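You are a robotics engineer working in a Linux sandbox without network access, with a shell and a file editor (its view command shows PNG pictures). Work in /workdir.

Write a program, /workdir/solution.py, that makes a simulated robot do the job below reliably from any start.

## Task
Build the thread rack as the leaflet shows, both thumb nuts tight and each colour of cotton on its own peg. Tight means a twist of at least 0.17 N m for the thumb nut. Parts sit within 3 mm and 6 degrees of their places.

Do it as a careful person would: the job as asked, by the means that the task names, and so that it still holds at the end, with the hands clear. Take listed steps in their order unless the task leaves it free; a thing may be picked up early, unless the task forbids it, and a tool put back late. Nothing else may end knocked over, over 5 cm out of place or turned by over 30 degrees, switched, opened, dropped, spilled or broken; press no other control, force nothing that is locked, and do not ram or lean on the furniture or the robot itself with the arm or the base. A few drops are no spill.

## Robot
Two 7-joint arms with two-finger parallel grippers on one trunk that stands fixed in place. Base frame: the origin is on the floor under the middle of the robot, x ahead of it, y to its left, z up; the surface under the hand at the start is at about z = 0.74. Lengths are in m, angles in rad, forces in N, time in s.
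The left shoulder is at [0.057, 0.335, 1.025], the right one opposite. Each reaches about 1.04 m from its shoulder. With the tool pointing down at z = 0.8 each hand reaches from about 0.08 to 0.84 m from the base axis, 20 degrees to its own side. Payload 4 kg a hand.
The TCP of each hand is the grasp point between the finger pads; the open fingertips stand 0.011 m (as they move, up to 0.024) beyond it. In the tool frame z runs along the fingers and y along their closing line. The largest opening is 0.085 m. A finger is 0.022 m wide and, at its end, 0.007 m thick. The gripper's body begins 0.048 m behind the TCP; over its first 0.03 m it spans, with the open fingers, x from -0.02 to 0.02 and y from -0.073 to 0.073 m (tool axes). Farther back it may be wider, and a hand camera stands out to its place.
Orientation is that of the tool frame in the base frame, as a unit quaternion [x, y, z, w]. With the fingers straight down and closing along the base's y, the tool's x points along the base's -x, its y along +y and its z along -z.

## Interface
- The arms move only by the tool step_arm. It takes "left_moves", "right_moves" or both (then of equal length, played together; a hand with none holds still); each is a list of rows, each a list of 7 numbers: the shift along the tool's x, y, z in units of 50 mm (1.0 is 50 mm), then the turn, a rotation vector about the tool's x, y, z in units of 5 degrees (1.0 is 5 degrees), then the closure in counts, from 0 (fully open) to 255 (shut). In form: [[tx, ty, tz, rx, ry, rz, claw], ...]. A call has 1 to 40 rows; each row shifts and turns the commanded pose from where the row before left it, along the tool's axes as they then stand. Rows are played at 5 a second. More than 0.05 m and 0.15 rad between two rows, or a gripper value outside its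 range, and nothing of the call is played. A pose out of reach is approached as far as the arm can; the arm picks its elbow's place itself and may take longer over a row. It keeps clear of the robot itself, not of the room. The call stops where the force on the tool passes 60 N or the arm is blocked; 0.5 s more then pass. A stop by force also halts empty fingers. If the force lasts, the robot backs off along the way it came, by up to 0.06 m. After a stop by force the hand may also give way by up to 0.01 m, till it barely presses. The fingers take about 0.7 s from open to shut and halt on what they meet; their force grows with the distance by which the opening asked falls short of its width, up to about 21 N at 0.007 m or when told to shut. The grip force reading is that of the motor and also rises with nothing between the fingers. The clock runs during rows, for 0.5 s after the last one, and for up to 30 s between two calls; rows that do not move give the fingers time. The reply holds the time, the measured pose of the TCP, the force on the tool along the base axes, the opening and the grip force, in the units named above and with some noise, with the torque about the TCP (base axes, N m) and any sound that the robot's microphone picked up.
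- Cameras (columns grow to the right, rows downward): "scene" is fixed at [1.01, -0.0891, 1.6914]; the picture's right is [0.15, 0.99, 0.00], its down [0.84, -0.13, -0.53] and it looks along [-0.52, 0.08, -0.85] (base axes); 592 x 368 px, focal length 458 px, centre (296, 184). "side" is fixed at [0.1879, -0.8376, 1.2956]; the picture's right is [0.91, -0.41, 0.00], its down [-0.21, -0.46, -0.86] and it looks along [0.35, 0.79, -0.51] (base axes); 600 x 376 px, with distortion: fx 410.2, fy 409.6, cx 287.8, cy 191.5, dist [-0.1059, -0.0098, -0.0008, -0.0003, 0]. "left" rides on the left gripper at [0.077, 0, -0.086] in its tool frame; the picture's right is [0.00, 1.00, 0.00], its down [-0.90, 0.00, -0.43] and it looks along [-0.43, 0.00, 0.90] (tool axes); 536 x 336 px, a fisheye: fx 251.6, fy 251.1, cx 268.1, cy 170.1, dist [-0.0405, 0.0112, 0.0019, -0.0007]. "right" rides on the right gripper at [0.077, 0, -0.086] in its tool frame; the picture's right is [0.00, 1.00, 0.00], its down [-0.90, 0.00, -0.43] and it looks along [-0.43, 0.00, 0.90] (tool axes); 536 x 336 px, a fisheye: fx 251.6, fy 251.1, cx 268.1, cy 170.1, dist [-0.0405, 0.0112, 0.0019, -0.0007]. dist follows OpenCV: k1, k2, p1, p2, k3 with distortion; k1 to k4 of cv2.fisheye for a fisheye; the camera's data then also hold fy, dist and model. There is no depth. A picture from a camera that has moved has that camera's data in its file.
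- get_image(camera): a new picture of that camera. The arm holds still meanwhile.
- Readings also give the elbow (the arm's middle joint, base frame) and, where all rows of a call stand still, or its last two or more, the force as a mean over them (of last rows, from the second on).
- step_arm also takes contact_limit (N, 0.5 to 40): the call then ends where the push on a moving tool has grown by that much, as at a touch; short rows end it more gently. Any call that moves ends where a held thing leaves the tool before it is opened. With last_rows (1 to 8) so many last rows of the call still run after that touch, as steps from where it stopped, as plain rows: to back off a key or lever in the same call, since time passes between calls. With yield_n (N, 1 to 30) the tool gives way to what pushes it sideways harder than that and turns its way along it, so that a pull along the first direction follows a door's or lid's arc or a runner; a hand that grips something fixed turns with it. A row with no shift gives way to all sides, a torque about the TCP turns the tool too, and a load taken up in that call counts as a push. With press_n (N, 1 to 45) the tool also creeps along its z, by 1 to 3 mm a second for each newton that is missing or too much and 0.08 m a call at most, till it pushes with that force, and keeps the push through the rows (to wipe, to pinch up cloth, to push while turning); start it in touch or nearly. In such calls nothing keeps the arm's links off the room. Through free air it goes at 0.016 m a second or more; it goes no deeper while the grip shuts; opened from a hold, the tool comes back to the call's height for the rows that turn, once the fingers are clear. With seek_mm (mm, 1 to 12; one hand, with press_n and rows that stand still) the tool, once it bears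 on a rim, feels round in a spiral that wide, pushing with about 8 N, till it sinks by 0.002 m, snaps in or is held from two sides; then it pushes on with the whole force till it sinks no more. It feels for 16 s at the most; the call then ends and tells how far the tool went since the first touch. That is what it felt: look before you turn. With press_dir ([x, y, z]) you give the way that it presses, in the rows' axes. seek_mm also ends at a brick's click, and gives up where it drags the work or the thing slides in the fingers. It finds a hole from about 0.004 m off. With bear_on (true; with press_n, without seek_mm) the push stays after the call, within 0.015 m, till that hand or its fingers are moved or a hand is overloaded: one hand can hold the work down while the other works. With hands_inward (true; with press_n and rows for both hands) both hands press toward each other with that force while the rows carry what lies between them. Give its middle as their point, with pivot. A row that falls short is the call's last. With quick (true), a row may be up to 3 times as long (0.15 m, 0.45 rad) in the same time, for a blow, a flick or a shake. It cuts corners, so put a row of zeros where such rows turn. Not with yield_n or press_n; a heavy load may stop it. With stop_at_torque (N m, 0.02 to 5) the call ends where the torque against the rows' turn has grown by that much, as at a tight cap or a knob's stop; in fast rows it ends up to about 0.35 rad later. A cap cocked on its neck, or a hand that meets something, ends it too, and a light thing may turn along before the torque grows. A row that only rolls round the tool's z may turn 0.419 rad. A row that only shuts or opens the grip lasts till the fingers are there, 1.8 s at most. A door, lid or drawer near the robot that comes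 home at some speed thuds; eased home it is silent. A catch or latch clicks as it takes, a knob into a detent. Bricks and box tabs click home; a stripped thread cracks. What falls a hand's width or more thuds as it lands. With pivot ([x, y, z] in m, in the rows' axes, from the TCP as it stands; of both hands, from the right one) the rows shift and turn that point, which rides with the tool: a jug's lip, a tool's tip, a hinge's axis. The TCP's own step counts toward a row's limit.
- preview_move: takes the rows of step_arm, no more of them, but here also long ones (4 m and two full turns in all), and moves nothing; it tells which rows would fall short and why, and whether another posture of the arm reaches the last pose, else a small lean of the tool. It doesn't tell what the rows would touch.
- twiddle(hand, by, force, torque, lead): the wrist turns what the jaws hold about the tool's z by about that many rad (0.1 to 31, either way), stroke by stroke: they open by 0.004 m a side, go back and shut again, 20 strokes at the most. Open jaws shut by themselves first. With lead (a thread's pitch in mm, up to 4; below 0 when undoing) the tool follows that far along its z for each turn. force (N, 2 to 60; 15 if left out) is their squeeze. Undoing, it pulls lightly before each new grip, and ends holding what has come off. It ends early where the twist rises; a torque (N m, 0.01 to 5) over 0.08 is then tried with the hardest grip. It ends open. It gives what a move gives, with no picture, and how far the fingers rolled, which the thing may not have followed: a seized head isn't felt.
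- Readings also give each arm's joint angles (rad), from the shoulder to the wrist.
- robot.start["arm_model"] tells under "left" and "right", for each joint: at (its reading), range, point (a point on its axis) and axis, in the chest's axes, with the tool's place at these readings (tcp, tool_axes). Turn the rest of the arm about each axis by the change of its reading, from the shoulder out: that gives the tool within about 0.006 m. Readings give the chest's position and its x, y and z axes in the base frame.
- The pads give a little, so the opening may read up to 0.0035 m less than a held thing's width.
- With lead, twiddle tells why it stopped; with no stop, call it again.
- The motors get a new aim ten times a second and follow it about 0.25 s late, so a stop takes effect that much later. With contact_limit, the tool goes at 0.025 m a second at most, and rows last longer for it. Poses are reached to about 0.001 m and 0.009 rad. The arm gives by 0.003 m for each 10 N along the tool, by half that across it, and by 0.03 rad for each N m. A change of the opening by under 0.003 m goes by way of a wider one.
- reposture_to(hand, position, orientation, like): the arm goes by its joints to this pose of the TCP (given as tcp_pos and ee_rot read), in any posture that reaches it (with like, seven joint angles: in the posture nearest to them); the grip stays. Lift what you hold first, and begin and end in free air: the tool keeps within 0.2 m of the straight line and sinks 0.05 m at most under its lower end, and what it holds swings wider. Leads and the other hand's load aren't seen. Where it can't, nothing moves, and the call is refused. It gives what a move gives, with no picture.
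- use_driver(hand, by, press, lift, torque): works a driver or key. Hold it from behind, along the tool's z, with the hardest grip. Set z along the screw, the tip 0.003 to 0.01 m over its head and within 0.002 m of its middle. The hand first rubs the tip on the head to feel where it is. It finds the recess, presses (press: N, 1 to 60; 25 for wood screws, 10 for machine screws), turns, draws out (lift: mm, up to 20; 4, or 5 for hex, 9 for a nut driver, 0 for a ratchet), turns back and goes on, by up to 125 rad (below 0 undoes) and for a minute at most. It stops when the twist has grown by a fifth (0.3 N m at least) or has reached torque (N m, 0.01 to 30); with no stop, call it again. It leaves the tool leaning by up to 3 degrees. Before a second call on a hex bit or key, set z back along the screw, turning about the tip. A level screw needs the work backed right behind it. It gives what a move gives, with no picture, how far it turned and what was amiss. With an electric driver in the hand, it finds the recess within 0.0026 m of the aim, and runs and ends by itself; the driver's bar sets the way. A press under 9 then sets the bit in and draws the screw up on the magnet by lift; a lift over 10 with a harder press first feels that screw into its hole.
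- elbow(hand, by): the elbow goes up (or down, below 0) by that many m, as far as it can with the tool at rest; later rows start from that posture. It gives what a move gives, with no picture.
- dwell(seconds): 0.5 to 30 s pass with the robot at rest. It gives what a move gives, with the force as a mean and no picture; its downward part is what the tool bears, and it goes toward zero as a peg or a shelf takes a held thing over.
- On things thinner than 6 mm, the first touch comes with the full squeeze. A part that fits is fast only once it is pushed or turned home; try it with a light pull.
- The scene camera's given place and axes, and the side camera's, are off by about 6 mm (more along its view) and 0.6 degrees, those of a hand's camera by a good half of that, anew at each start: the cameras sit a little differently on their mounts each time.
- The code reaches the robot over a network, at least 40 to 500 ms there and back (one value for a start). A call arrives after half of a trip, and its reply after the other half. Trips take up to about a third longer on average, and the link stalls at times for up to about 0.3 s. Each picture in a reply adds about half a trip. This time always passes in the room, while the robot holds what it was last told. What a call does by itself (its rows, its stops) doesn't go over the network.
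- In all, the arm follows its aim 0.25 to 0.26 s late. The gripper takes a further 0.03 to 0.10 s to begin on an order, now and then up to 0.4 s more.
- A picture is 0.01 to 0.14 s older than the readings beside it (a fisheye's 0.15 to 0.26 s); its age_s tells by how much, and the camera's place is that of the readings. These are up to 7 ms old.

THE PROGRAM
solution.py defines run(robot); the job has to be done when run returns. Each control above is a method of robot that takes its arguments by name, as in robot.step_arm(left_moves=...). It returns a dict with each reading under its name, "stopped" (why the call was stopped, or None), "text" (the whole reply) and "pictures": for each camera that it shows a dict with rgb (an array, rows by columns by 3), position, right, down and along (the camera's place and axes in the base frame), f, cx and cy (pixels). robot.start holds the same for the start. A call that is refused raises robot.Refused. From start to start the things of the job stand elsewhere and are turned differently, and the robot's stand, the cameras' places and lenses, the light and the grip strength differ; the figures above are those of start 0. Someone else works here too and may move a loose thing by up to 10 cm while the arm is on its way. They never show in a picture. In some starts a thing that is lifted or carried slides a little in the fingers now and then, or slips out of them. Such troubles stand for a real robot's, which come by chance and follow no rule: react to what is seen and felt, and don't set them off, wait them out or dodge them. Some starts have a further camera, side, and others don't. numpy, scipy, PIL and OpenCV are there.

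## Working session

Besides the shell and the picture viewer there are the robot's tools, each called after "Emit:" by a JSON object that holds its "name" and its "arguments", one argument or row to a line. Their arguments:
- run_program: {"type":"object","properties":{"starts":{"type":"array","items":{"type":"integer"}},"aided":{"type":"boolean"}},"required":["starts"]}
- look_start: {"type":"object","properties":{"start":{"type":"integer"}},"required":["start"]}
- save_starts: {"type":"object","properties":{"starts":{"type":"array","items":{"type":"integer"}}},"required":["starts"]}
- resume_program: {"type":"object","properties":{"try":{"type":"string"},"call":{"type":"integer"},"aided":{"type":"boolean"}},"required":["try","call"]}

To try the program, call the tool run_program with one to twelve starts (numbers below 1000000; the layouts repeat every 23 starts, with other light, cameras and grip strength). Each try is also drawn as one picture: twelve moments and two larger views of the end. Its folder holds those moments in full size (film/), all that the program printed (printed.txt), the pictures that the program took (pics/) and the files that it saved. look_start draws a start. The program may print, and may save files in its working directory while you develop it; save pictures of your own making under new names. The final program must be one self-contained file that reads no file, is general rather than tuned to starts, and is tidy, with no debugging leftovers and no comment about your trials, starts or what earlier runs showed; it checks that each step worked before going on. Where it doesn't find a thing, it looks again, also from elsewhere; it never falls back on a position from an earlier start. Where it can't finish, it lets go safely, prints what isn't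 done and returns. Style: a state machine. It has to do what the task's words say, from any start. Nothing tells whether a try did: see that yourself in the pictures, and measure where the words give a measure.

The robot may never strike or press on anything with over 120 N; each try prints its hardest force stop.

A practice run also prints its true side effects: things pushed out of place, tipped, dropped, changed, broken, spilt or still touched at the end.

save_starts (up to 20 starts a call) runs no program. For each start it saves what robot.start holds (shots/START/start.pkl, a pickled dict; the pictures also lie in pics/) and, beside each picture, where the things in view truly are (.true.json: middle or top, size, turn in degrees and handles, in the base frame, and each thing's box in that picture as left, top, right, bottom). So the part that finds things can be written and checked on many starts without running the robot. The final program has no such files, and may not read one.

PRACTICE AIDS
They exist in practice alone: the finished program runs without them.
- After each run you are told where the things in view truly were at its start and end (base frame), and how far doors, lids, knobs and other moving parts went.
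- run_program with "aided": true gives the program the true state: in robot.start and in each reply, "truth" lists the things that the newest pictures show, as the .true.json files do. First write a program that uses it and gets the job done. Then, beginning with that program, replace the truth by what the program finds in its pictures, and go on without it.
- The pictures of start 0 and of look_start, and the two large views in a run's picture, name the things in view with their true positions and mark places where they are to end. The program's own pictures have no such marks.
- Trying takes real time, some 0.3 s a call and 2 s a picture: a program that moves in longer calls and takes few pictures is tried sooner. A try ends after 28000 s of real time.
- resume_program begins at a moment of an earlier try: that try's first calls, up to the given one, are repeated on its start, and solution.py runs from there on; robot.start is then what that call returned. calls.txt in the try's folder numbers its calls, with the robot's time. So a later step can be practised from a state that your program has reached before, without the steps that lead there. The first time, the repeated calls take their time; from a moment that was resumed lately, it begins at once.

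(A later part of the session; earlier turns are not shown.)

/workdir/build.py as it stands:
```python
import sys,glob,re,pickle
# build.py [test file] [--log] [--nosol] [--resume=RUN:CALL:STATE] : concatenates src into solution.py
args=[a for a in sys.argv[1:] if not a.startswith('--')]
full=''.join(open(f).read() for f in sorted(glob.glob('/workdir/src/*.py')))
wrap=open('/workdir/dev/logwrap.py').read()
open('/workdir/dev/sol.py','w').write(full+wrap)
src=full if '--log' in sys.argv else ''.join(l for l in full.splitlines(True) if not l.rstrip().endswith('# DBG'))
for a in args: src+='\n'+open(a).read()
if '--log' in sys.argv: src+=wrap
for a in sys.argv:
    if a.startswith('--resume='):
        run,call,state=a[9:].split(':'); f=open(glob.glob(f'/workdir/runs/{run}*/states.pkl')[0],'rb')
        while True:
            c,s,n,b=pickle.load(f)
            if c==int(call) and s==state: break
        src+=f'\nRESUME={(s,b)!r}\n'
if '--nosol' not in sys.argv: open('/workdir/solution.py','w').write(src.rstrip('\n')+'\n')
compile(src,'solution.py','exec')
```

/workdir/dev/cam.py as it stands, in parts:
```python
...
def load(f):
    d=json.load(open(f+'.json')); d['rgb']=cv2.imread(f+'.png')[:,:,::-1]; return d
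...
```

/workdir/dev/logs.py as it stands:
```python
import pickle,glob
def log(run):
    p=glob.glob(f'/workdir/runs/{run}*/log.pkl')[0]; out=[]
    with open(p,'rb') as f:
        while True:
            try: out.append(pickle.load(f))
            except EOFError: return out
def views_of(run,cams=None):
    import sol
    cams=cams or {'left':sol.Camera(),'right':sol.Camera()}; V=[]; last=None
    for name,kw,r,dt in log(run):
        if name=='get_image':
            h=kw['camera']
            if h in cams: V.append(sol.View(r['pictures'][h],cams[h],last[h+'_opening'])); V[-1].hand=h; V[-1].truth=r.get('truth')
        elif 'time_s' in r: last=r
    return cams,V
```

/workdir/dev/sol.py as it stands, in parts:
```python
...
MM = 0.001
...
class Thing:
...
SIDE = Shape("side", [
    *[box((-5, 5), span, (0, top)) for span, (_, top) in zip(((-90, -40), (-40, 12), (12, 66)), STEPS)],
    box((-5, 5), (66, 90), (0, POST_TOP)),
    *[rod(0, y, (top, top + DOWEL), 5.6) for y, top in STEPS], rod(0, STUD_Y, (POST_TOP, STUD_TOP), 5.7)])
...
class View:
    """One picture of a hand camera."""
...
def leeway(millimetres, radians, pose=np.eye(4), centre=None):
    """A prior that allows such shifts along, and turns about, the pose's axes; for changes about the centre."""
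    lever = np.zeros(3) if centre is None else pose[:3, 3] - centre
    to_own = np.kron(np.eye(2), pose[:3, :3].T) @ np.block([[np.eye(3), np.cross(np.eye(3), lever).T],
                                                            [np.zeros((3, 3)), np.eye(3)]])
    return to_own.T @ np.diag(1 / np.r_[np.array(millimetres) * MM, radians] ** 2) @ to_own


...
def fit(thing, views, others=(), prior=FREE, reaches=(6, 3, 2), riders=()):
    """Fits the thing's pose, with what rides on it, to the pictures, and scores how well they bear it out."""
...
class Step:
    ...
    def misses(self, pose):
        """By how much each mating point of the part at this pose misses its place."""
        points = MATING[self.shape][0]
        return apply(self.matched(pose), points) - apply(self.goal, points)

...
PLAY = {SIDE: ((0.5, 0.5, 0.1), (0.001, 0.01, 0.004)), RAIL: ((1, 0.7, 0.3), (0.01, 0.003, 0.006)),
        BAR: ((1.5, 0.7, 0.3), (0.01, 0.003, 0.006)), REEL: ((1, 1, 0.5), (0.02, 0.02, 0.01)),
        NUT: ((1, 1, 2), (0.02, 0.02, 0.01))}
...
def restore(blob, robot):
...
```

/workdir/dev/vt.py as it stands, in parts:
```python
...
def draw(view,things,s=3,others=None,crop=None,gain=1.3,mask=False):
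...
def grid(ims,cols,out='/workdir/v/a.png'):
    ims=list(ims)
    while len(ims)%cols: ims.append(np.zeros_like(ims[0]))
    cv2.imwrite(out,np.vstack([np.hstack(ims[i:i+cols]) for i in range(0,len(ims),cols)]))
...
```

```bash
cd /workdir && grep -v "confirm .* reel\|confirm thumb\|confirm tie\|hold side\|confirm base\| peck " runs/014_start7/printed.txt | cut -c1-190 | awk '$1>475 || $1+0==0' | grep -v "hold rail\|== " | sed -n 1,130p
```

```text
right side: the side does not sit in its place
 475.3 c246 p93 lower stopped in row 8 (right hand): [ 0.4 -0.5  8.3 -0.2 -0.4 -0.2] [-1.1 -1.3  0.4] [-14.   8.  -3.]
 481.3 c250 p94 lower stopped in row 7 (right hand): [-0.1 -0.1  8.3 -0.1  0.1  0.2] [ 0.  -0.9  0.3] [ -5. -10.  -4.]
 488.0 c254 p95 lower stopped in row 10 (right hand) [-0.   0.2  6.2 -0.1  0.   0.1] [ 0.7  0.  -0.8] [-2. -5. -2.]
 488.0 c255 p96 in? [ 0.9 -0.2  6.1  0.9  0.1  6.3]
 494.6 c259 p97   refit right side 0.67 142 [-0.1 -1.6 -2.7 -0.4  0.1  0.1] off [-1.6 -0.2 -2.  -1.6  0.1 -3.4]
right side: the side does not sit in its place
 508.8 c271 p103 found side 1 [(0.55, [434, -571, 842], 0)]
 508.8 c271 p103 plan right side right 0.72 pitch 0.16 grip [-0.  26.  82.7] from [ 434.4 -571.6  842.2] stop None
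 513.2 c273 p104 confirm side 0.66 132 [-0.4 -0.1 -0.   0.  -0.  -0. ]
 518.9 c275 p104 down None [-0.1  0.1  0.9  0.   0.  -0. ] [0.  0.5 0.3]
 520.2 c276 p104 shut 9.80 [ 0.3 -0.1 -0.1]
 528.4 c281 p106 lower None [-0.6  0.1 15.6 -0.3 -0.1 -0.2] [ 0.4 -0.5 -1.5] [2. 2. 1.]
 533.8 c284 p107 lower stopped in row 10 (right hand) [-0.6 -0.1  5.5  0.   0.1  0. ] [-0.7  1.1 -0.3] [-1. -2.  0.]
 533.8 c285 p108 in? [-2.3 -0.1  7.  -2.3 -0.1  5.3]
 542.0 c289 p109 lower stopped in row 9 (right hand): [ 0.1  0.1  5.9 -0.1 -0.2 -0.1] [ 0.4 -0.7  0.2] [1. 2. 0.]
 542.0 c290 p110 in? [ 0.6 -0.3  7.1  0.6 -0.2  7.7]
 550.0 c294 p111 lower stopped in row 9 (right hand): [-0.1 -0.3  7.7 -0.2  0.2 -0.2] [-0.2 -0.3  0.8] [ 0. -4.  4.]
 557.0 c298 p112 lower stopped in row 9 (right hand): [-0.3 -0.8  7.6  0.1  0.2  0.3] [-0.5  0.5  0.3] [-1. -4.  1.]
 563.5 c302 p113 lower stopped in row 5 (right hand): [-1.1  0.2 13.6  0.1 -0.5 -0.2] [ 0.3  0.  -0.1] [ 1. -1.  4.]
 569.2 c306 p114 lower stopped in row 4 (right hand): [ 0.8  0.8 14.9 -0.1 -0.2  0.1] [-0.4 -0.4  0.1] [ 2. -1.  1.]
 574.4 c310 p115 lower stopped in row 4 (right hand): [ 0.9 -0.  15.2  0.2  0.1  0.2] [0.  0.8 1.1] [  8. -12.   4.]
 579.5 c314 p116 lower stopped in row 3 (right hand): [-1.1 -0.8 15.  -0.3  0.1 -0.1] [-0.7 -0.9  0.8] [-5. -1. -2.]
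 584.5 c318 p117 lower stopped in row 2 (right hand): [ 0.6  0.1 14.3 -0.2 -0.1 -0.2] [-0.2 -0.7  0.1] [-2. -4.  0.]
 589.5 c322 p118 lower stopped in row 3 (right hand): [-0.4 -0.4 14.5  0.2  0.   0.3] [-0.2 -1.   0.2] [-1. -6. -2.]
 594.5 c326 p119 lower stopped in row 3 (right hand): [-0.2  0.9 14.5  0.   0.1 -0.1] [1.1 0.5 0.8] [  1. -10.   1.]
 601.6 c330 p120 lower stopped in row 8 (right hand): [ 0.4 -0.4  8.4  0.1 -0.  -0.1] [-0.2  0.3  0.6] [-1.  2.  0.]
 608.1 c334 p121 lower stopped in row 5 (right hand): [-0.2  0.1  8.8 -0.2 -0.1  0.1] [-0.3  0.4 -0.2] [ 1. -3.  2.]
 613.9 c338 p122 lower stopped in row 6 (right hand): [-0.5 -0.5  9.2  0.2  0.1  0. ] [-0.5 -0.7  0.4] [-1. -8.  0.]
right side: the right side did not find its place
 625.2 c343 p124 lower None [ 0.4  0.  -5.  -0.3  0.5 -0.2] [0.2 0.7 1.3] [ 0. 24.  3.]
 630.8 c347 p125 confirm side 0.54 107 [ 2.6 -1.5 -0.   0.   0.   0.3]
 630.8 c347 p125 plan right side right 0.71 pitch 0.00 grip [-0.  26.  82.7] from [ 445.  -631.2  830.5] stop None
 632.9 c349 p126 confirm side 0.62 135 [-0.8 -0.1 -0.   0.   0.   0. ]
 638.8 c351 p126 down None [-0.1  0.6 -0.6 -0.1  0.1 -0.1] [-0.1  0.3 -0.1]
 640.2 c352 p126 shut 9.90 [ 0.1  0.1 -0.3]
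 649.3 c357 p128 lower stopped in row 7 (right hand): [ 0.3  0.2 15.1 -0.2  0.1 -0.2] [-0.7 -0.4 -1.9] [ 0.  6. -3.]
 654.8 c360 p129 lower stopped in row 10 (right hand) [ 0.4  0.2  6.8 -0.2 -0.1  0. ] [ 0.  -0.9  0. ] [-1. -5. -4.]
 654.8 c361 p130 in? [-1.1 -0.3  0.9 -1.2 -0.2 -0.4]
 661.4 c365 p131   refit right side 0.66 140 [ 0.1 -1.  -1.9 -0.2  0.  -0. ] off [-1.  -0.2 -1.6 -1.  -0.2 -2.2]
 661.4 c365 p131 plan bottom rail right 1.48 pitch 0.00 grip [ 0.   0.  33.5] from [ 359.3 -844.9  773. ] stop None
 666.1 c367 p132 confirm rail 0.61 208 [-0.4  0.   0.   0.  -0.  -0. ]
 669.9 c368 p132 down None [-0.5 -0.3 -0.4  0.1 -0.3 -0.2] [1.  0.  0.9]
 671.6 c369 p132 shut 0.20 [ 0.1 -0.3  3.4]
bottom rail: the rail could not be grasped
 689.7 c383 p138 confirm rail 0.68 341 [ 0.3 -0.2 -0.   0.  -0.  -0. ]
 689.7 c383 p138 found rail 1 [(0.64, [361, -844, 773], 0)]
 689.7 c383 p138 plan bottom rail right 1.48 pitch 0.00 grip [ 0.   0.  33.5] from [ 361.9 -844.5  773. ] stop None
 693.0 c385 p139 confirm rail 0.62 206 [-0.7 -0.2 -0.  -0.  -0.  -0.1]
 696.7 c386 p139 down None [-0.1  0.4  0.8 -0.3 -0.2  0. ] [-0.1  0.5 -0.8]
 698.5 c387 p139 shut 0.10 [-0.2  0.1  2.8]
bottom rail: the rail could not be grasped
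 716.1 c401 p145 confirm rail 0.65 337 [-0.   0.2  0.  -0.  -0.   0. ]
 716.1 c401 p145 found rail 1 [(0.67, [380, -841, 773], 0)]
 716.1 c401 p145 plan bottom rail right 1.48 pitch 0.00 grip [ 0.   0.  33.5] from [ 380.6 -841.3  773. ] stop None
 719.4 c403 p146 confirm rail 0.62 210 [-0.6 -0.2 -0.   0.  -0.  -0. ]
 723.1 c404 p146 down None [-0.2  0.7  0.5  0.   0.3  0.1] [-0.2 -0.9 -0.8]
 724.9 c405 p146 shut 0.00 [-0.7 -0.1  3.5]
bottom rail: the rail could not be grasped
 742.6 c419 p152 confirm rail 0.75 354 [-0.4 -0.1 -0.   0.  -0.   0.1]
 742.6 c419 p152 found rail 1 [(0.67, [390, -839, 773], 0)]
 742.6 c419 p152 plan bottom rail right 1.48 pitch 0.00 grip [ 0.  -0.  33.5] from [ 390.1 -839.9  773. ] stop None
 746.1 c421 p153 confirm rail 0.63 210 [-0.6 -0.6 -0.  -0.  -0.   0. ]
 749.5 c422 p153 down None [ 1.5  0.5 -0.6  0.1  0.2 -0.1] [-0.1  0.4 -1.4]
 751.3 c423 p153 shut 0.00 [ 0.  -0.5  1.1]
bottom rail: the rail could not be grasped
 769.6 c437 p159 confirm rail 0.73 516 [ 0.4 -0.1 -0.   0.   0.   0. ]
 769.6 c437 p159 found rail 1 [(0.68, [400, -837, 773], 0)]
 769.6 c437 p159 plan bottom rail right 1.48 pitch 0.00 grip [-0.  -0.  33.5] from [ 400.7 -837.5  773. ] stop None
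 773.0 c439 p160 confirm rail 0.64 210 [-0.7  0.1  0.   0.  -0.  -0.1]
 776.7 c440 p160 down None [-0.3 -1.3 -0.5  0.  -0.   0.1] [-1.1 -0.5  0.5]
 778.5 c441 p160 shut 0.00 [-0.   0.4  2.3]
bottom rail: the rail could not be grasped
 796.6 c455 p166 confirm rail 0.69 364 [-0.4  0.3  0.  -0.   0.  -0.1]
 796.6 c455 p166 found rail 1 [(0.69, [385, -841, 772], 0)]
 796.6 c455 p166 plan bottom rail right 1.48 pitch 0.00 grip [ 0.  -0.  33.5] from [ 385.9 -841.9  773. ] stop None
 800.2 c457 p167 confirm rail 0.63 210 [-0.4  0.   0.   0.   0.  -0. ]
 803.9 c458 p167 down None [ 0.1  1.   1.4  0.1 -0.1 -0.2] [ 0.3 -0.3 -0.6]
 805.3 c459 p167 shut 33.60 [0.1 0.2 0.1]
 812.1 c463 p169   refit left side 0.34 21 [-0.   0.3  0.  -0.  -0.2 -0. ] off [-1.2  0.1 -1.2 -1.2  0.2 -1.7]
 812.1 c463 p169   refit right side 0.62 119 [ 0.1  0.7  0.  -0.   0.  -0.1] off [-0.3 -0.  -1.6 -0.3 -0.4 -2.1]
 815.3 c464 p169 lower None [ 1.3 -0.5 20.5 -0.   0.3 -0.3] [ 0.6 -0.9 -0.8] [ 1.  0. -1.]
 815.3 c465 p170   refit left side 0.37 48 [-0.   0.6  0.  -0.  -0.2 -0.1] off [-0.6  0.3 -1.2 -0.6  0.2 -1.7]
 815.3 c465 p170   refit right side 0.64 208 [ 0.   0.5  0.1 -0.   0.1 -0. ] off [ 0.2  0.1 -1.5  0.2 -0.4 -2.1]
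 821.7 c467 p170 lower stopped in row 16 (right hand) [ 0.1 -0.3  1.3  0.3 -0.  -0.3] [-0.9 -0.4  0.8] [12.  2. -1.]
 821.7 c468 p171 in? [ 0.5 -0.2  1.9  0.  -0.3  0.2]
 826.2 c471 p172   refit left side 0.41 52 [-0.2 -0.2  0.  -0.  -0.3 -0.1] off [-0.9  0.6 -1.1 -0.8  0.3 -1.7]
 826.2 c471 p172   refit right side 0.58 139 [ 0.1  0.1  0.  -0.  -0.1  0.1] off [ 0.3 -0.3 -1.5  0.3 -0.3 -2.1]
 826.2 c471 p172   refit bottom rail 0.70 207 [ 0.6  0.2  1.2  0.3 -0.1 -0.1] off [ 0.7 -0.6  1.1 -0.  -0.7  1.3]
 826.2 c471 p172 plan middle rail right 1.44 pitch 0.00 grip [ 0.   0.  33.5] from [ 267.1 -755.9  773. ] stop None
 830.2 c473 p173 confirm rail 0.66 210 [-0.4 -0.3 -0.   0.  -0.  -0.1]
 833.8 c474 p173 down None [ 0.3 -1.4 -1.6 -0.   0.2 -0.3] [-0.3  0.2  0.9]
 835.4 c475 p173 shut 0.00 [-0.  -0.1 -0.1]
middle rail: the rail could not be grasped
 853.1 c489 p179 found rail 1 [(0.67, [267, -756, 773], 0)]
 853.1 c489 p179 plan middle rail right 1.44 pitch 0.00 grip [ 0.   0.  33.5] from [ 267.5 -756.1  773. ] stop None
 856.8 c491 p180 confirm rail 0.62 210 [-0.4 -0.2 -0.   0.  -0.  -0.1]
 860.4 c492 p180 down None [-0.4 -0.5  0.6 -0.1 -0.3 -0. ] [0.3 0.5 0.8]
 862.2 c493 p180 shut 0.00 [-0.2  0.2  4.4]
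middle rail: the rail could not be grasped
 880.0 c507 p186 found rail 1 [(0.67, [269, -756, 773], 0)]
 880.0 c507 p186 plan middle rail right 1.44 pitch 0.00 grip [ 0.   0.  33.5] from [ 270.  -756.6  773. ] stop None
 883.6 c509 p187 confirm rail 0.62 210 [-0.5  0.2 -0.  -0.  -0.  -0.1]
 887.3 c510 p187 down None [-0.7 -0.3  0.9  0.1  0.  -0.1] [-0.1 -0.2 -0.3]
 888.9 c511 p187 shut 0.10 [-0.5 -0.2  4.4]
middle rail: the rail could not be grasped
 906.6 c525 p193 found rail 1 [(0.69, [271, -756, 773], 0)]
 906.6 c525 p193 plan middle rail right 1.44 pitch 0.00 grip [ 0.   0.  33.5] from [ 271.3 -756.9  773. ] stop None
 910.0 c527 p194 confirm rail 0.61 210 [-0.5  0.1 -0.  -0.  -0.  -0.2]
 913.7 c528 p194 down None [ 1.2 -0.2  1.4 -0.1  0.  -0.1] [-0.8 -0.7 -0.5]
 915.6 c529 p194 shut 34.00 [ 0.1 -0.1  0. ]
 922.2 c533 p196   refit left side 0.24 5 [-0.1 -0.2  0.   0.  -0.1  0. ] off [-1.1  0.6 -1.1 -1.1  0.3 -1.7]
 922.2 c533 p196   refit right side 0.55 115 [ 0.2  0.1  0.  -0.   0.   0.2] off [ 0.5 -0.8 -1.5  0.4 -0.3 -2.1]
 925.3 c534 p196 lower None [ 0.4 -0.6 20.   0.   0.1 -0.3] [ 1.   0.8 -1.1] [ 2. -2. -1.]
 925.3 c535 p197   refit left side 0.47 26 [-0.1  0.   0.   0.  -0.1 -0. ] off [-1.1  0.7 -1.1 -1.1  0.4 -1.7]
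 925.3 c535 p197   refit right side 0.59 222 [ 0.5 -0.3  0.  -0.  -0.3  0.1] off [ 0.2 -1.5 -1.4  0.1 -0.7 -2.1]
 931.4 c537 p197 lower stopped in row 14 (right hand) [ 0.4 -1.2  2.   0.1 -0.   0.2] [ 0.  -0.1  0.4] [12.  3.  0.]
 931.4 c538 p198 in? [-0.2 -0.4  2.3  0.3 -0.4  0.4]
 935.9 c541 p199   refit left side 0.46 45 [ 0.1  0.4 -0.  -0.   0.2 -0. ] off [-0.7  0.6 -1.2 -0.7  0.3 -1.7]
 935.9 c541 p199   refit right side 0.58 129 [-0.  -0.2  0.  -0.   0.   0. ] off [-0.  -1.5 -1.4 -0.1 -0.7 -2.1]
 935.9 c541 p199   refit middle rail 0.68 206 [ 0.5 -0.2  1.5 -0.3  0.2  0.1] off [-0.7 -0.5  1.8  0.4 -0.4  1.2]
 935.9 c541 p199 plan top rail right 2.62 pitch 15.00 grip [-6.6 -0.  30.6] from [ 248.8 -483.4  757. ] stop None
 939.4 c543 p200 confirm rail 0.64 202 [-0.3 -0.3 -0.   0.  -0.  -0. ]
 943.2 c544 p200 down None [ 0.6 -0.7  0.3  0.1  0.1 -0.1] [ 0.6 -0.2  0.9]
 945.1 c545 p200 shut 34.00 [0.  0.  0.3]
 951.6 c549 p202   refit left side 0.45 43 [-0.1 -0.2  0.   0.  -0.5 -0. ] off [-0.9  0.8 -1.2 -0.9  0.4 -1.7]
 951.6 c549 p202   refit right side 0.53 77 [-0.5 -0.3  0.1 -0.   0.1 -0.2] off [-0.4 -0.8 -1.4 -0.4 -0.5 -2. ]
 954.8 c550 p202 lower None [ 0.3  0.3 20.4 -0.2  0.1  0. ] [ 0.   0.  -1.1] [-2.  2.  3.]
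 954.8 c551 p203   refit left side 0.45 84 [-0.  -0.1  0.   0.  -0.2 -0.1] off [-1.   0.9 -1.2 -1.   0.4 -1.7]
 954.8 c551 p203   refit right side 0.55 150 [-0.4 -0.1  0.  -0.   0.  -0.3] off [-0.6  0.1 -1.3 -0.5 -0.6 -2. ]
```

View /workdir/runs/014_start0/film.png

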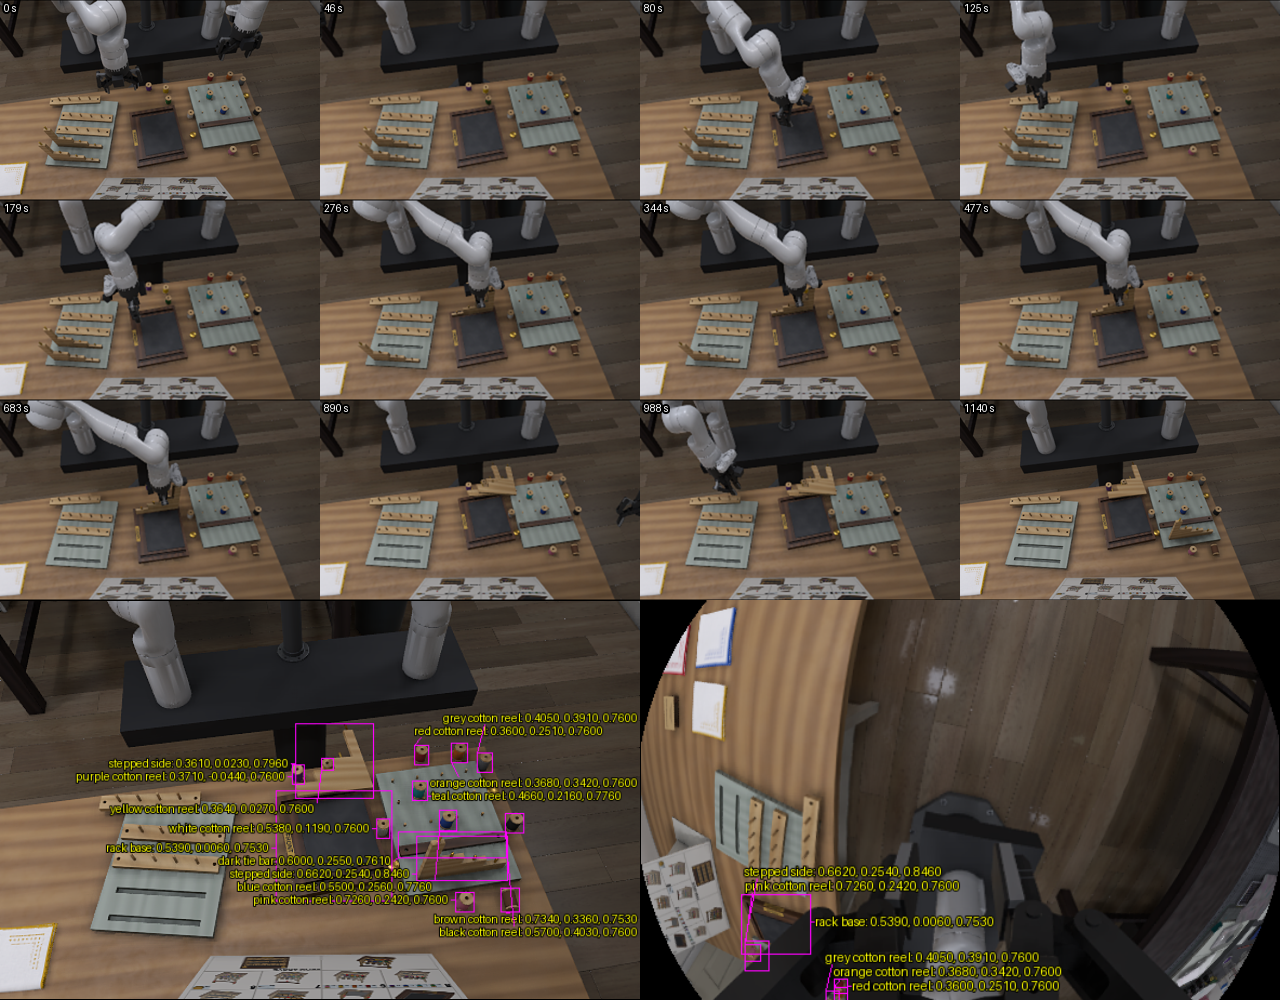

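```bash
cd /workdir && f(){ grep -v "confirm .* reel\|confirm thumb\|confirm tie\|hold side\| peck \|== \|confirm rail\| shut \| down None" runs/014_start$1/printed.txt | awk '!(/confirm base/ && $6>0.5)' | cut -c1-150 | sed 's/stopped in row/st/'; }; f 0 | awk '/lower/{n++; if(n%4)next}1' | sed -n 3,62p; echo; f 1 | awk '/lower/{n++; if(n%5)next}1' | sed -n 7,50p
```

```text
 220.2 c111 p50 found rail 3 [(0.74, [394, -375, 773], 0), (0.73, [550, -339, 772], 0), (0.71, [486, -325, 773], 0)]
 220.2 c111 p50 found tie bar 1 [(0.72, [599, 254, 760], 7)]
 220.2 c111 p50 found reel 12 [(0.69, [404, 390, 760], 0), (0.67, [569, 403, 760], 3), (0.64, [370, -44, 760], 0), (0.64, [454, 32, 760], 0), (0.63, [
 220.2 c111 p50 found thumb nut 2 [(0.5, [631, 106, 748], 0), (0.39, [480, 387, 750], 33)]
 220.2 c111 p50 plan left side right 1.56 pitch 0.15 grip [ 0.  26.  89.7] from [ 611.4 -353.4  836.4] stop None
 252.4 c114 p51 confirm side 0.35 45 [ 0.4 -0.7  0.  -0.   0.  -0.4]
 276.1 c125 p55 in? [-0.2  0.2  4.3  0.4  0.2  4.5]
 282.8 c129 p56   refit left side 0.61 133 [-0.4 -2.6 -2.3 -0.3  0.4  0.2] off [-0.  -2.6 -1.8 -0.5 -2.6 -2.9]
left side: the side does not sit in its place
 297.0 c141 p62 found side 1 [(0.61, [506, -44, 842], 0)]
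 297.0 c141 p62 plan left side right 0.71 pitch 0.23 grip [ 0.  26.  82.7] from [506.1 -44.6 842.4] stop None
 300.4 c143 p63 confirm side 0.57 133 [ 0.1  0.1  0.  -0.  -0.  -0. ]
 319.0 c154 p66 lower st 4 (right hand): [-0.1 -0.5 12.8 -0.  -0.4 -0.1] [ 0.8 -0.3 -1.2] [-2. -6. -4.]
 326.0 c159 p68 in? [0.2 0.3 9.6 0.6 0.3 9.8]
 345.6 c171 p71 lower st 3 (right hand): [-0.1  0.2 13.8  0.6 -0.1 -0.2] [ 1.2  0.1 -0.5] [  8. -15. -14.]
 352.7 c176 p73 in? [-0.1  0.4  3.9 -0.1  0.4  3.3]
 360.1 c180 p74   refit left side 0.44 147 [ 0.7 -0.2 10.  -1.  -0.4 -0.4] off [-0.  -0.2 11.7  1.4 -0.1  8.4]
left side: the side does not sit in its place
 374.2 c192 p80 found side 1 [(0.61, [505, -44, 847], 3)]
 374.2 c192 p80 plan left side right 0.74 pitch 3.15 grip [ 0.  26.  82.7] from [505.8 -44.7 847.6] stop None
 378.1 c194 p81 confirm side 0.57 139 [ 0.2  0.2  0.  -0.   0.  -0.2]
 404.5 c209 p85 lower st 10 (right hand) [ 0.7  0.6  4.3  0.1  0.2 -0.2] [ 0.5  0.9 -1.9] [14.  2. -2.]
 404.5 c210 p86 in? [-0.2 -0.4  4.4  0.5 -0.3  4.2]
 410.6 c214 p87   refit left side 0.59 131 [-0.  -2.3 -1.4 -0.3  0.  -0.1] off [-0.1 -2.3 -0.9  0.2 -2.3 -2. ]
left side: the side does not sit in its place
 424.7 c226 p93 found side 1 [(0.62, [506, -45, 842], 0)]
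 424.7 c226 p93 plan left side right 0.71 pitch 0.38 grip [ 0.  26.  82.7] from [506.1 -45.6 842.7] stop None
 428.7 c228 p94 confirm side 0.31 137 [ 0.5  0.4 -0.   0.  -0.   1.5]
 461.2 c247 p99 lower st 7 (right hand): [ 0.3  0.8  9.4  0.3  0.  -0.1] [ 0.9 -1.1  0.3] [ 5.  4. -2.]
 488.1 c263 p103 lower st 9 (right hand): [-0.6  0.6  6.3 -0.4  0.1 -0.1] [-0.3  0.4 -1. ] [2. 1. 1.]
 488.1 c264 p104 in? [0.5 0.8 7.1 2.  0.8 6.5]
 496.4 c269 p106 in? [-0.1  1.5  6.3  0.1  1.5  6. ]
 503.2 c273 p107   refit left side 0.47 143 [ 1.   0.6 10.6 -1.2 -0.3 -0.5] off [ 0.2  0.6 12.4  1.8  0.7  8.7]
left side: the side does not sit in its place
 517.8 c285 p113 found side 1 []
 615.3 c343 p141 confirm side 0.64 739 [ 0.3 -0.   0.  -0.   0.  -0.1]
 615.3 c343 p141 found side 1 []
 615.3 c343 p141 plan left side right 1.24 pitch 0.21 grip [ 0.  26.  82.7] from [ 667.2 -365.8  836.3] stop None
 652.6 c347 p142 confirm side 0.52 133 [ 0.  -0.2 -0.   0.  -0.   0. ]
 684.1 c362 p146 lower st 3 (right hand): [ 3.8 -1.8 14.  -0.7 -0.5 -0.7] [ 2.7 -1.5 -0.5] [  2. -15. -10.]
 685.5 c364 p147 confirm base 0.46 230 [-9.4  0.5 -0.   0.   0.  -2.9]
 691.2 c368 p148 confirm base 0.45 230 [-5.   2.5 -0.   0.   0.  -1.3]
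 697.0 c372 p149 confirm base 0.45 232 [-4.7  3.2 -0.   0.   0.  -1.2]
 702.8 c376 p150 confirm base 0.46 232 [-3.7  2.3 -0.   0.   0.  -1.2]
 706.9 c378 p150 lower st 2 (right hand): [ 4.4 -4.9 15.2 -0.4 -0.7 -0.5] [ 3.4 -2.1 -1.7] [ -4. -29. -16.]
 708.3 c380 p151 confirm base 0.47 232 [-2.5  1.  -0.   0.   0.  -0.7]
 714.0 c384 p152 confirm base 0.47 225 [-4.8  3.9 -0.   0.   0.  -1.1]
 720.2 c388 p153 confirm base 0.47 227 [-1.6 -0.2 -0.   0.   0.  -0.6]
 725.9 c392 p154 confirm base 0.48 223 [-1.5  0.2 -0.   0.   0.  -0.5]
 729.9 c394 p154 lower st 2 (right hand): [ 6.3 -3.2 17.5 -0.2 -1.4 -0.4] [ 3.7 -1.5  0.9] [ -4. -13.   5.]
 731.4 c396 p155 confirm base 0.48 227 [-0.6 -0.5 -0.   0.   0.  -0.2]
 736.9 c400 p156 confirm base 0.47 227 [-0.9 -0.  -0.   0.   0.  -0.4]
 742.1 c404 p157 confirm base 0.45 228 [-0.  -0.1 -0.  -0.   0.  -0.3]
 747.7 c408 p158 confirm base 0.46 227 [-0.6  1.3 -0.   0.   0.  -0.3]
 751.8 c410 p158 lower st 2 (right hand): [ 3.9 -5.2 17.9 -0.8 -0.9 -0.4] [ 2.1 -2.   1.5] [-3. -9. -2.]
 753.4 c412 p159 confirm base 0.49 228 [-0.7 -0.4 -0.   0.   0.  -0.1]
left side: the left side did not find its place
 772.8 c421 p161 confirm side 0.12 212 [ 2.1 -1.5 -0.   0.  -0.  -3.1]
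left side: the side is not where it was
 786.9 c433 p167 found side 2 [(0.62, [354, 80, 786], 89)]

 175.4 c110 p50 plan left side left 3.56 pitch 60.01 grip [-0.  16.7 77.4] from [ 878.3 -127.3  836.5] stop [591.2 145.4 740. ]
 198.1 c112 p51 confirm side 0.61 144 [-0.6  1.3 -0.  -0.   0.   0.1]
 216.7 c123 p54 confirm side 0.65 144 [-1.1 -1.2 -0.   0.   0.  -0.1]
 216.7 c123 p54 plan left side left 0.80 pitch 0.00 grip [ 0.  26.  82.7] from [590.1 144.1 830.5] stop None
 223.0 c125 p55 confirm side 0.69 182 [-0.6  1.2 -0.  -0.  -0.   0.1]
 226.5 c127 p55 down st 7 (left hand): the force on the tool changed by as much as was asked; the commanded pose now lies on the row's lin
left side: the side could not be grasped
 237.9 c141 p61 found side 1 [(0.53, [596, 157, 830], 0)]
 237.9 c141 p61 plan left side left 0.80 pitch 0.00 grip [ 0.  26.  82.7] from [596.2 157.2 830.5] stop None
 240.9 c143 p62 confirm side 0.73 184 [-0.5 -0.2 -0.  -0.  -0.  -0.2]
 245.0 c145 p62 down st 8 (left hand): the force on the tool changed by as much as was asked; the commanded pose now lies on the row's lin
left side: the side could not be grasped
 256.6 c159 p68 found side 1 []
 331.9 c219 p96 confirm side 0.52 770 [ 0.2  0.9  0.  -0.  -0.   0.2]
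 331.9 c219 p96 found side 1 [(0.46, [596, 157, 830], 0)]
 331.9 c219 p96 plan left side left 1.30 pitch 0.00 grip [-0.  26.  82.7] from [596.1 157.1 830.5] stop None
 368.7 c222 p97 confirm side 0.05 187 [-1.2  0.1  0.  -0.   0.   2.3]
left side: the side is not where it was
 377.7 c234 p103 found side 1 []
 377.7 c234 p103 found reel 1 [(0.53, [506, 104, 753], 89)]
 450.8 c291 p131 confirm side 0.60 725 [ 0.  -0.3  0.  -0.   0.  -0.3]
 450.8 c291 p131 found side 1 [(0.35, [533, 686, 755], 84)]
 450.8 c291 p131 plan left side left 5.71 pitch 9.95 grip [ 13.8  78.  138.7] from [534.  686.1 755.8] stop None
 486.0 c294 p132 confirm side 0.17 167 [-3.  -1.1  0.   0.   0.   0.2]
left side: the side is not where it was
 494.9 c306 p138 found side 1 []
 569.5 c363 p166 confirm side 0.56 752 [ 0.3 -0.8 -0.  -0.  -0.   0.1]
 569.5 c363 p166 found side 1 []
 569.5 c363 p166 plan left side left 4.02 pitch 60.05 grip [ 0.  10.6 80.9] from [919.1 -86.6 836.4] stop [559.4 -43.3 740. ]
 607.9 c366 p167 confirm side 0.56 148 [-2.3  1.6 -0.   0.   0.   0.1]
 624.3 c376 p170 confirm side 0.65 151 [-1.7  0.5 -0.   0.  -0.   0. ]
 624.3 c376 p170 plan left side right 1.33 pitch 0.00 grip [-0.  26.  82.7] from [557.7 -42.8 830.5] stop None
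 639.8 c381 p171 confirm side 0.38 62 [ 0.6 -0.2 -0.   0.   0.  -0.2]
 661.1 c395 p175 lower st 4 (right hand): [ 0.5 -0.2 13.5  0.1  0.6 -0.1] [-2.4  1.7 -0.8] [  8.  20. -11.]
 679.2 c415 p180 lower st 5 (right hand): [ 0.8 -0.8 10.7 -0.3 -0.3 -0.2] [-0.3 -0.6  0.5] [-8. -3.  5.]
 698.2 c435 p185 lower st 7 (right hand): [ 0.9 -0.2 10.4 -0.4 -0.4 -0.3] [-1.   0.  -0.5] [-1.  0.  1.]
left side: the left side did not find its place
 721.8 c452 p190 confirm side 0.54 133 [ 0.5 -1.5 -0.   0.   0.  -0.3]
 721.8 c452 p190 plan left side right 0.84 pitch 0.00 grip [-0.  26.  82.7] from [559.8 -44.8 830.5] stop None
 723.0 c454 p191 confirm side 0.54 140 [-0.1  0.2 -0.   0.   0.  -0.1]
 743.6 c465 p194 lower st 8 (right hand): [ 0.7  0.2  7.8 -0.3 -0.1 -0.1] [-1.1 -0.6 -0.2] [-2.  3. -9.]
 767.1 c485 p199 lower st 14 (right hand) [-0.3  0.3 -0.1  0.2  0.1  0. ] [-0.5 -1.1  0.4] [ -3.  -1. -14.]
 767.1 c486 p200 in? [ 0.4 -0.7  0.6  0.2 -0.9  0.4]
 771.7 c490 p201   refit left side 0.62 151 [ 0.1 -0.6 -0.3 -0.3 -0.   0.1] off [ 0.6 -0.2  0.1  0.5 -0.3 -0.7]
```

```bash
cd /workdir && python3 build.py --nosol && cd dev && cat >> logs.py <<'E'
def states(run):
    out=[]
    with open(glob.glob(f'/workdir/runs/{run}*/states.pkl')[0],'rb') as f:
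        while True:
            try: out.append(pickle.load(f))
            except EOFError: return out
def job_at(run,call,robot=None):
    """the job as it was at the last state change at or before this call"""
    import sol
    return sol.restore([s for s in states(run) if s[0]<=call][-1][3],robot)
def view_at(L,job,call):
    import sol
    n,kw,r,_=L[call]; h=kw['camera']; last=[x[2] for x in L[:call] if h+'_opening' in x[2]][-1]
    return sol.View(r['pictures'][h],[x for x in job.rig.hands if x.name==h][0].camera,last[h+'_opening'])
E
cat > r2.py <<'E'
from vt import *
from logs import *
L=log('014_start7'); j=job_at('014_start7',146); v=view_at(L,j,146); st=j.rack.steps[1]
s=Thing(SIDE,st.goal); base=j.rack.steps[0].part
a=draw(v,[s,base],3,crop=(s.centre,130))
fit(s,[v],[base],leeway(*PLAY[SIDE],s.pose,s.centre)); print(s.score,st.misses(s.pose)/MM)
j=job_at('014_start7',114); v=view_at(L,j,118); l=j.move.hand.load; s=Thing(SIDE,v.tool@l.hold)
b=draw(v,[s,base],3,crop=(v.tool[:3,3],130))
grid([a,b],2)
E
python3 r2.py
```

```text
0.6737745832452072 [[-0.3534  0.0909 -0.0205]
 [-0.3571  0.1237  0.0152]]
```

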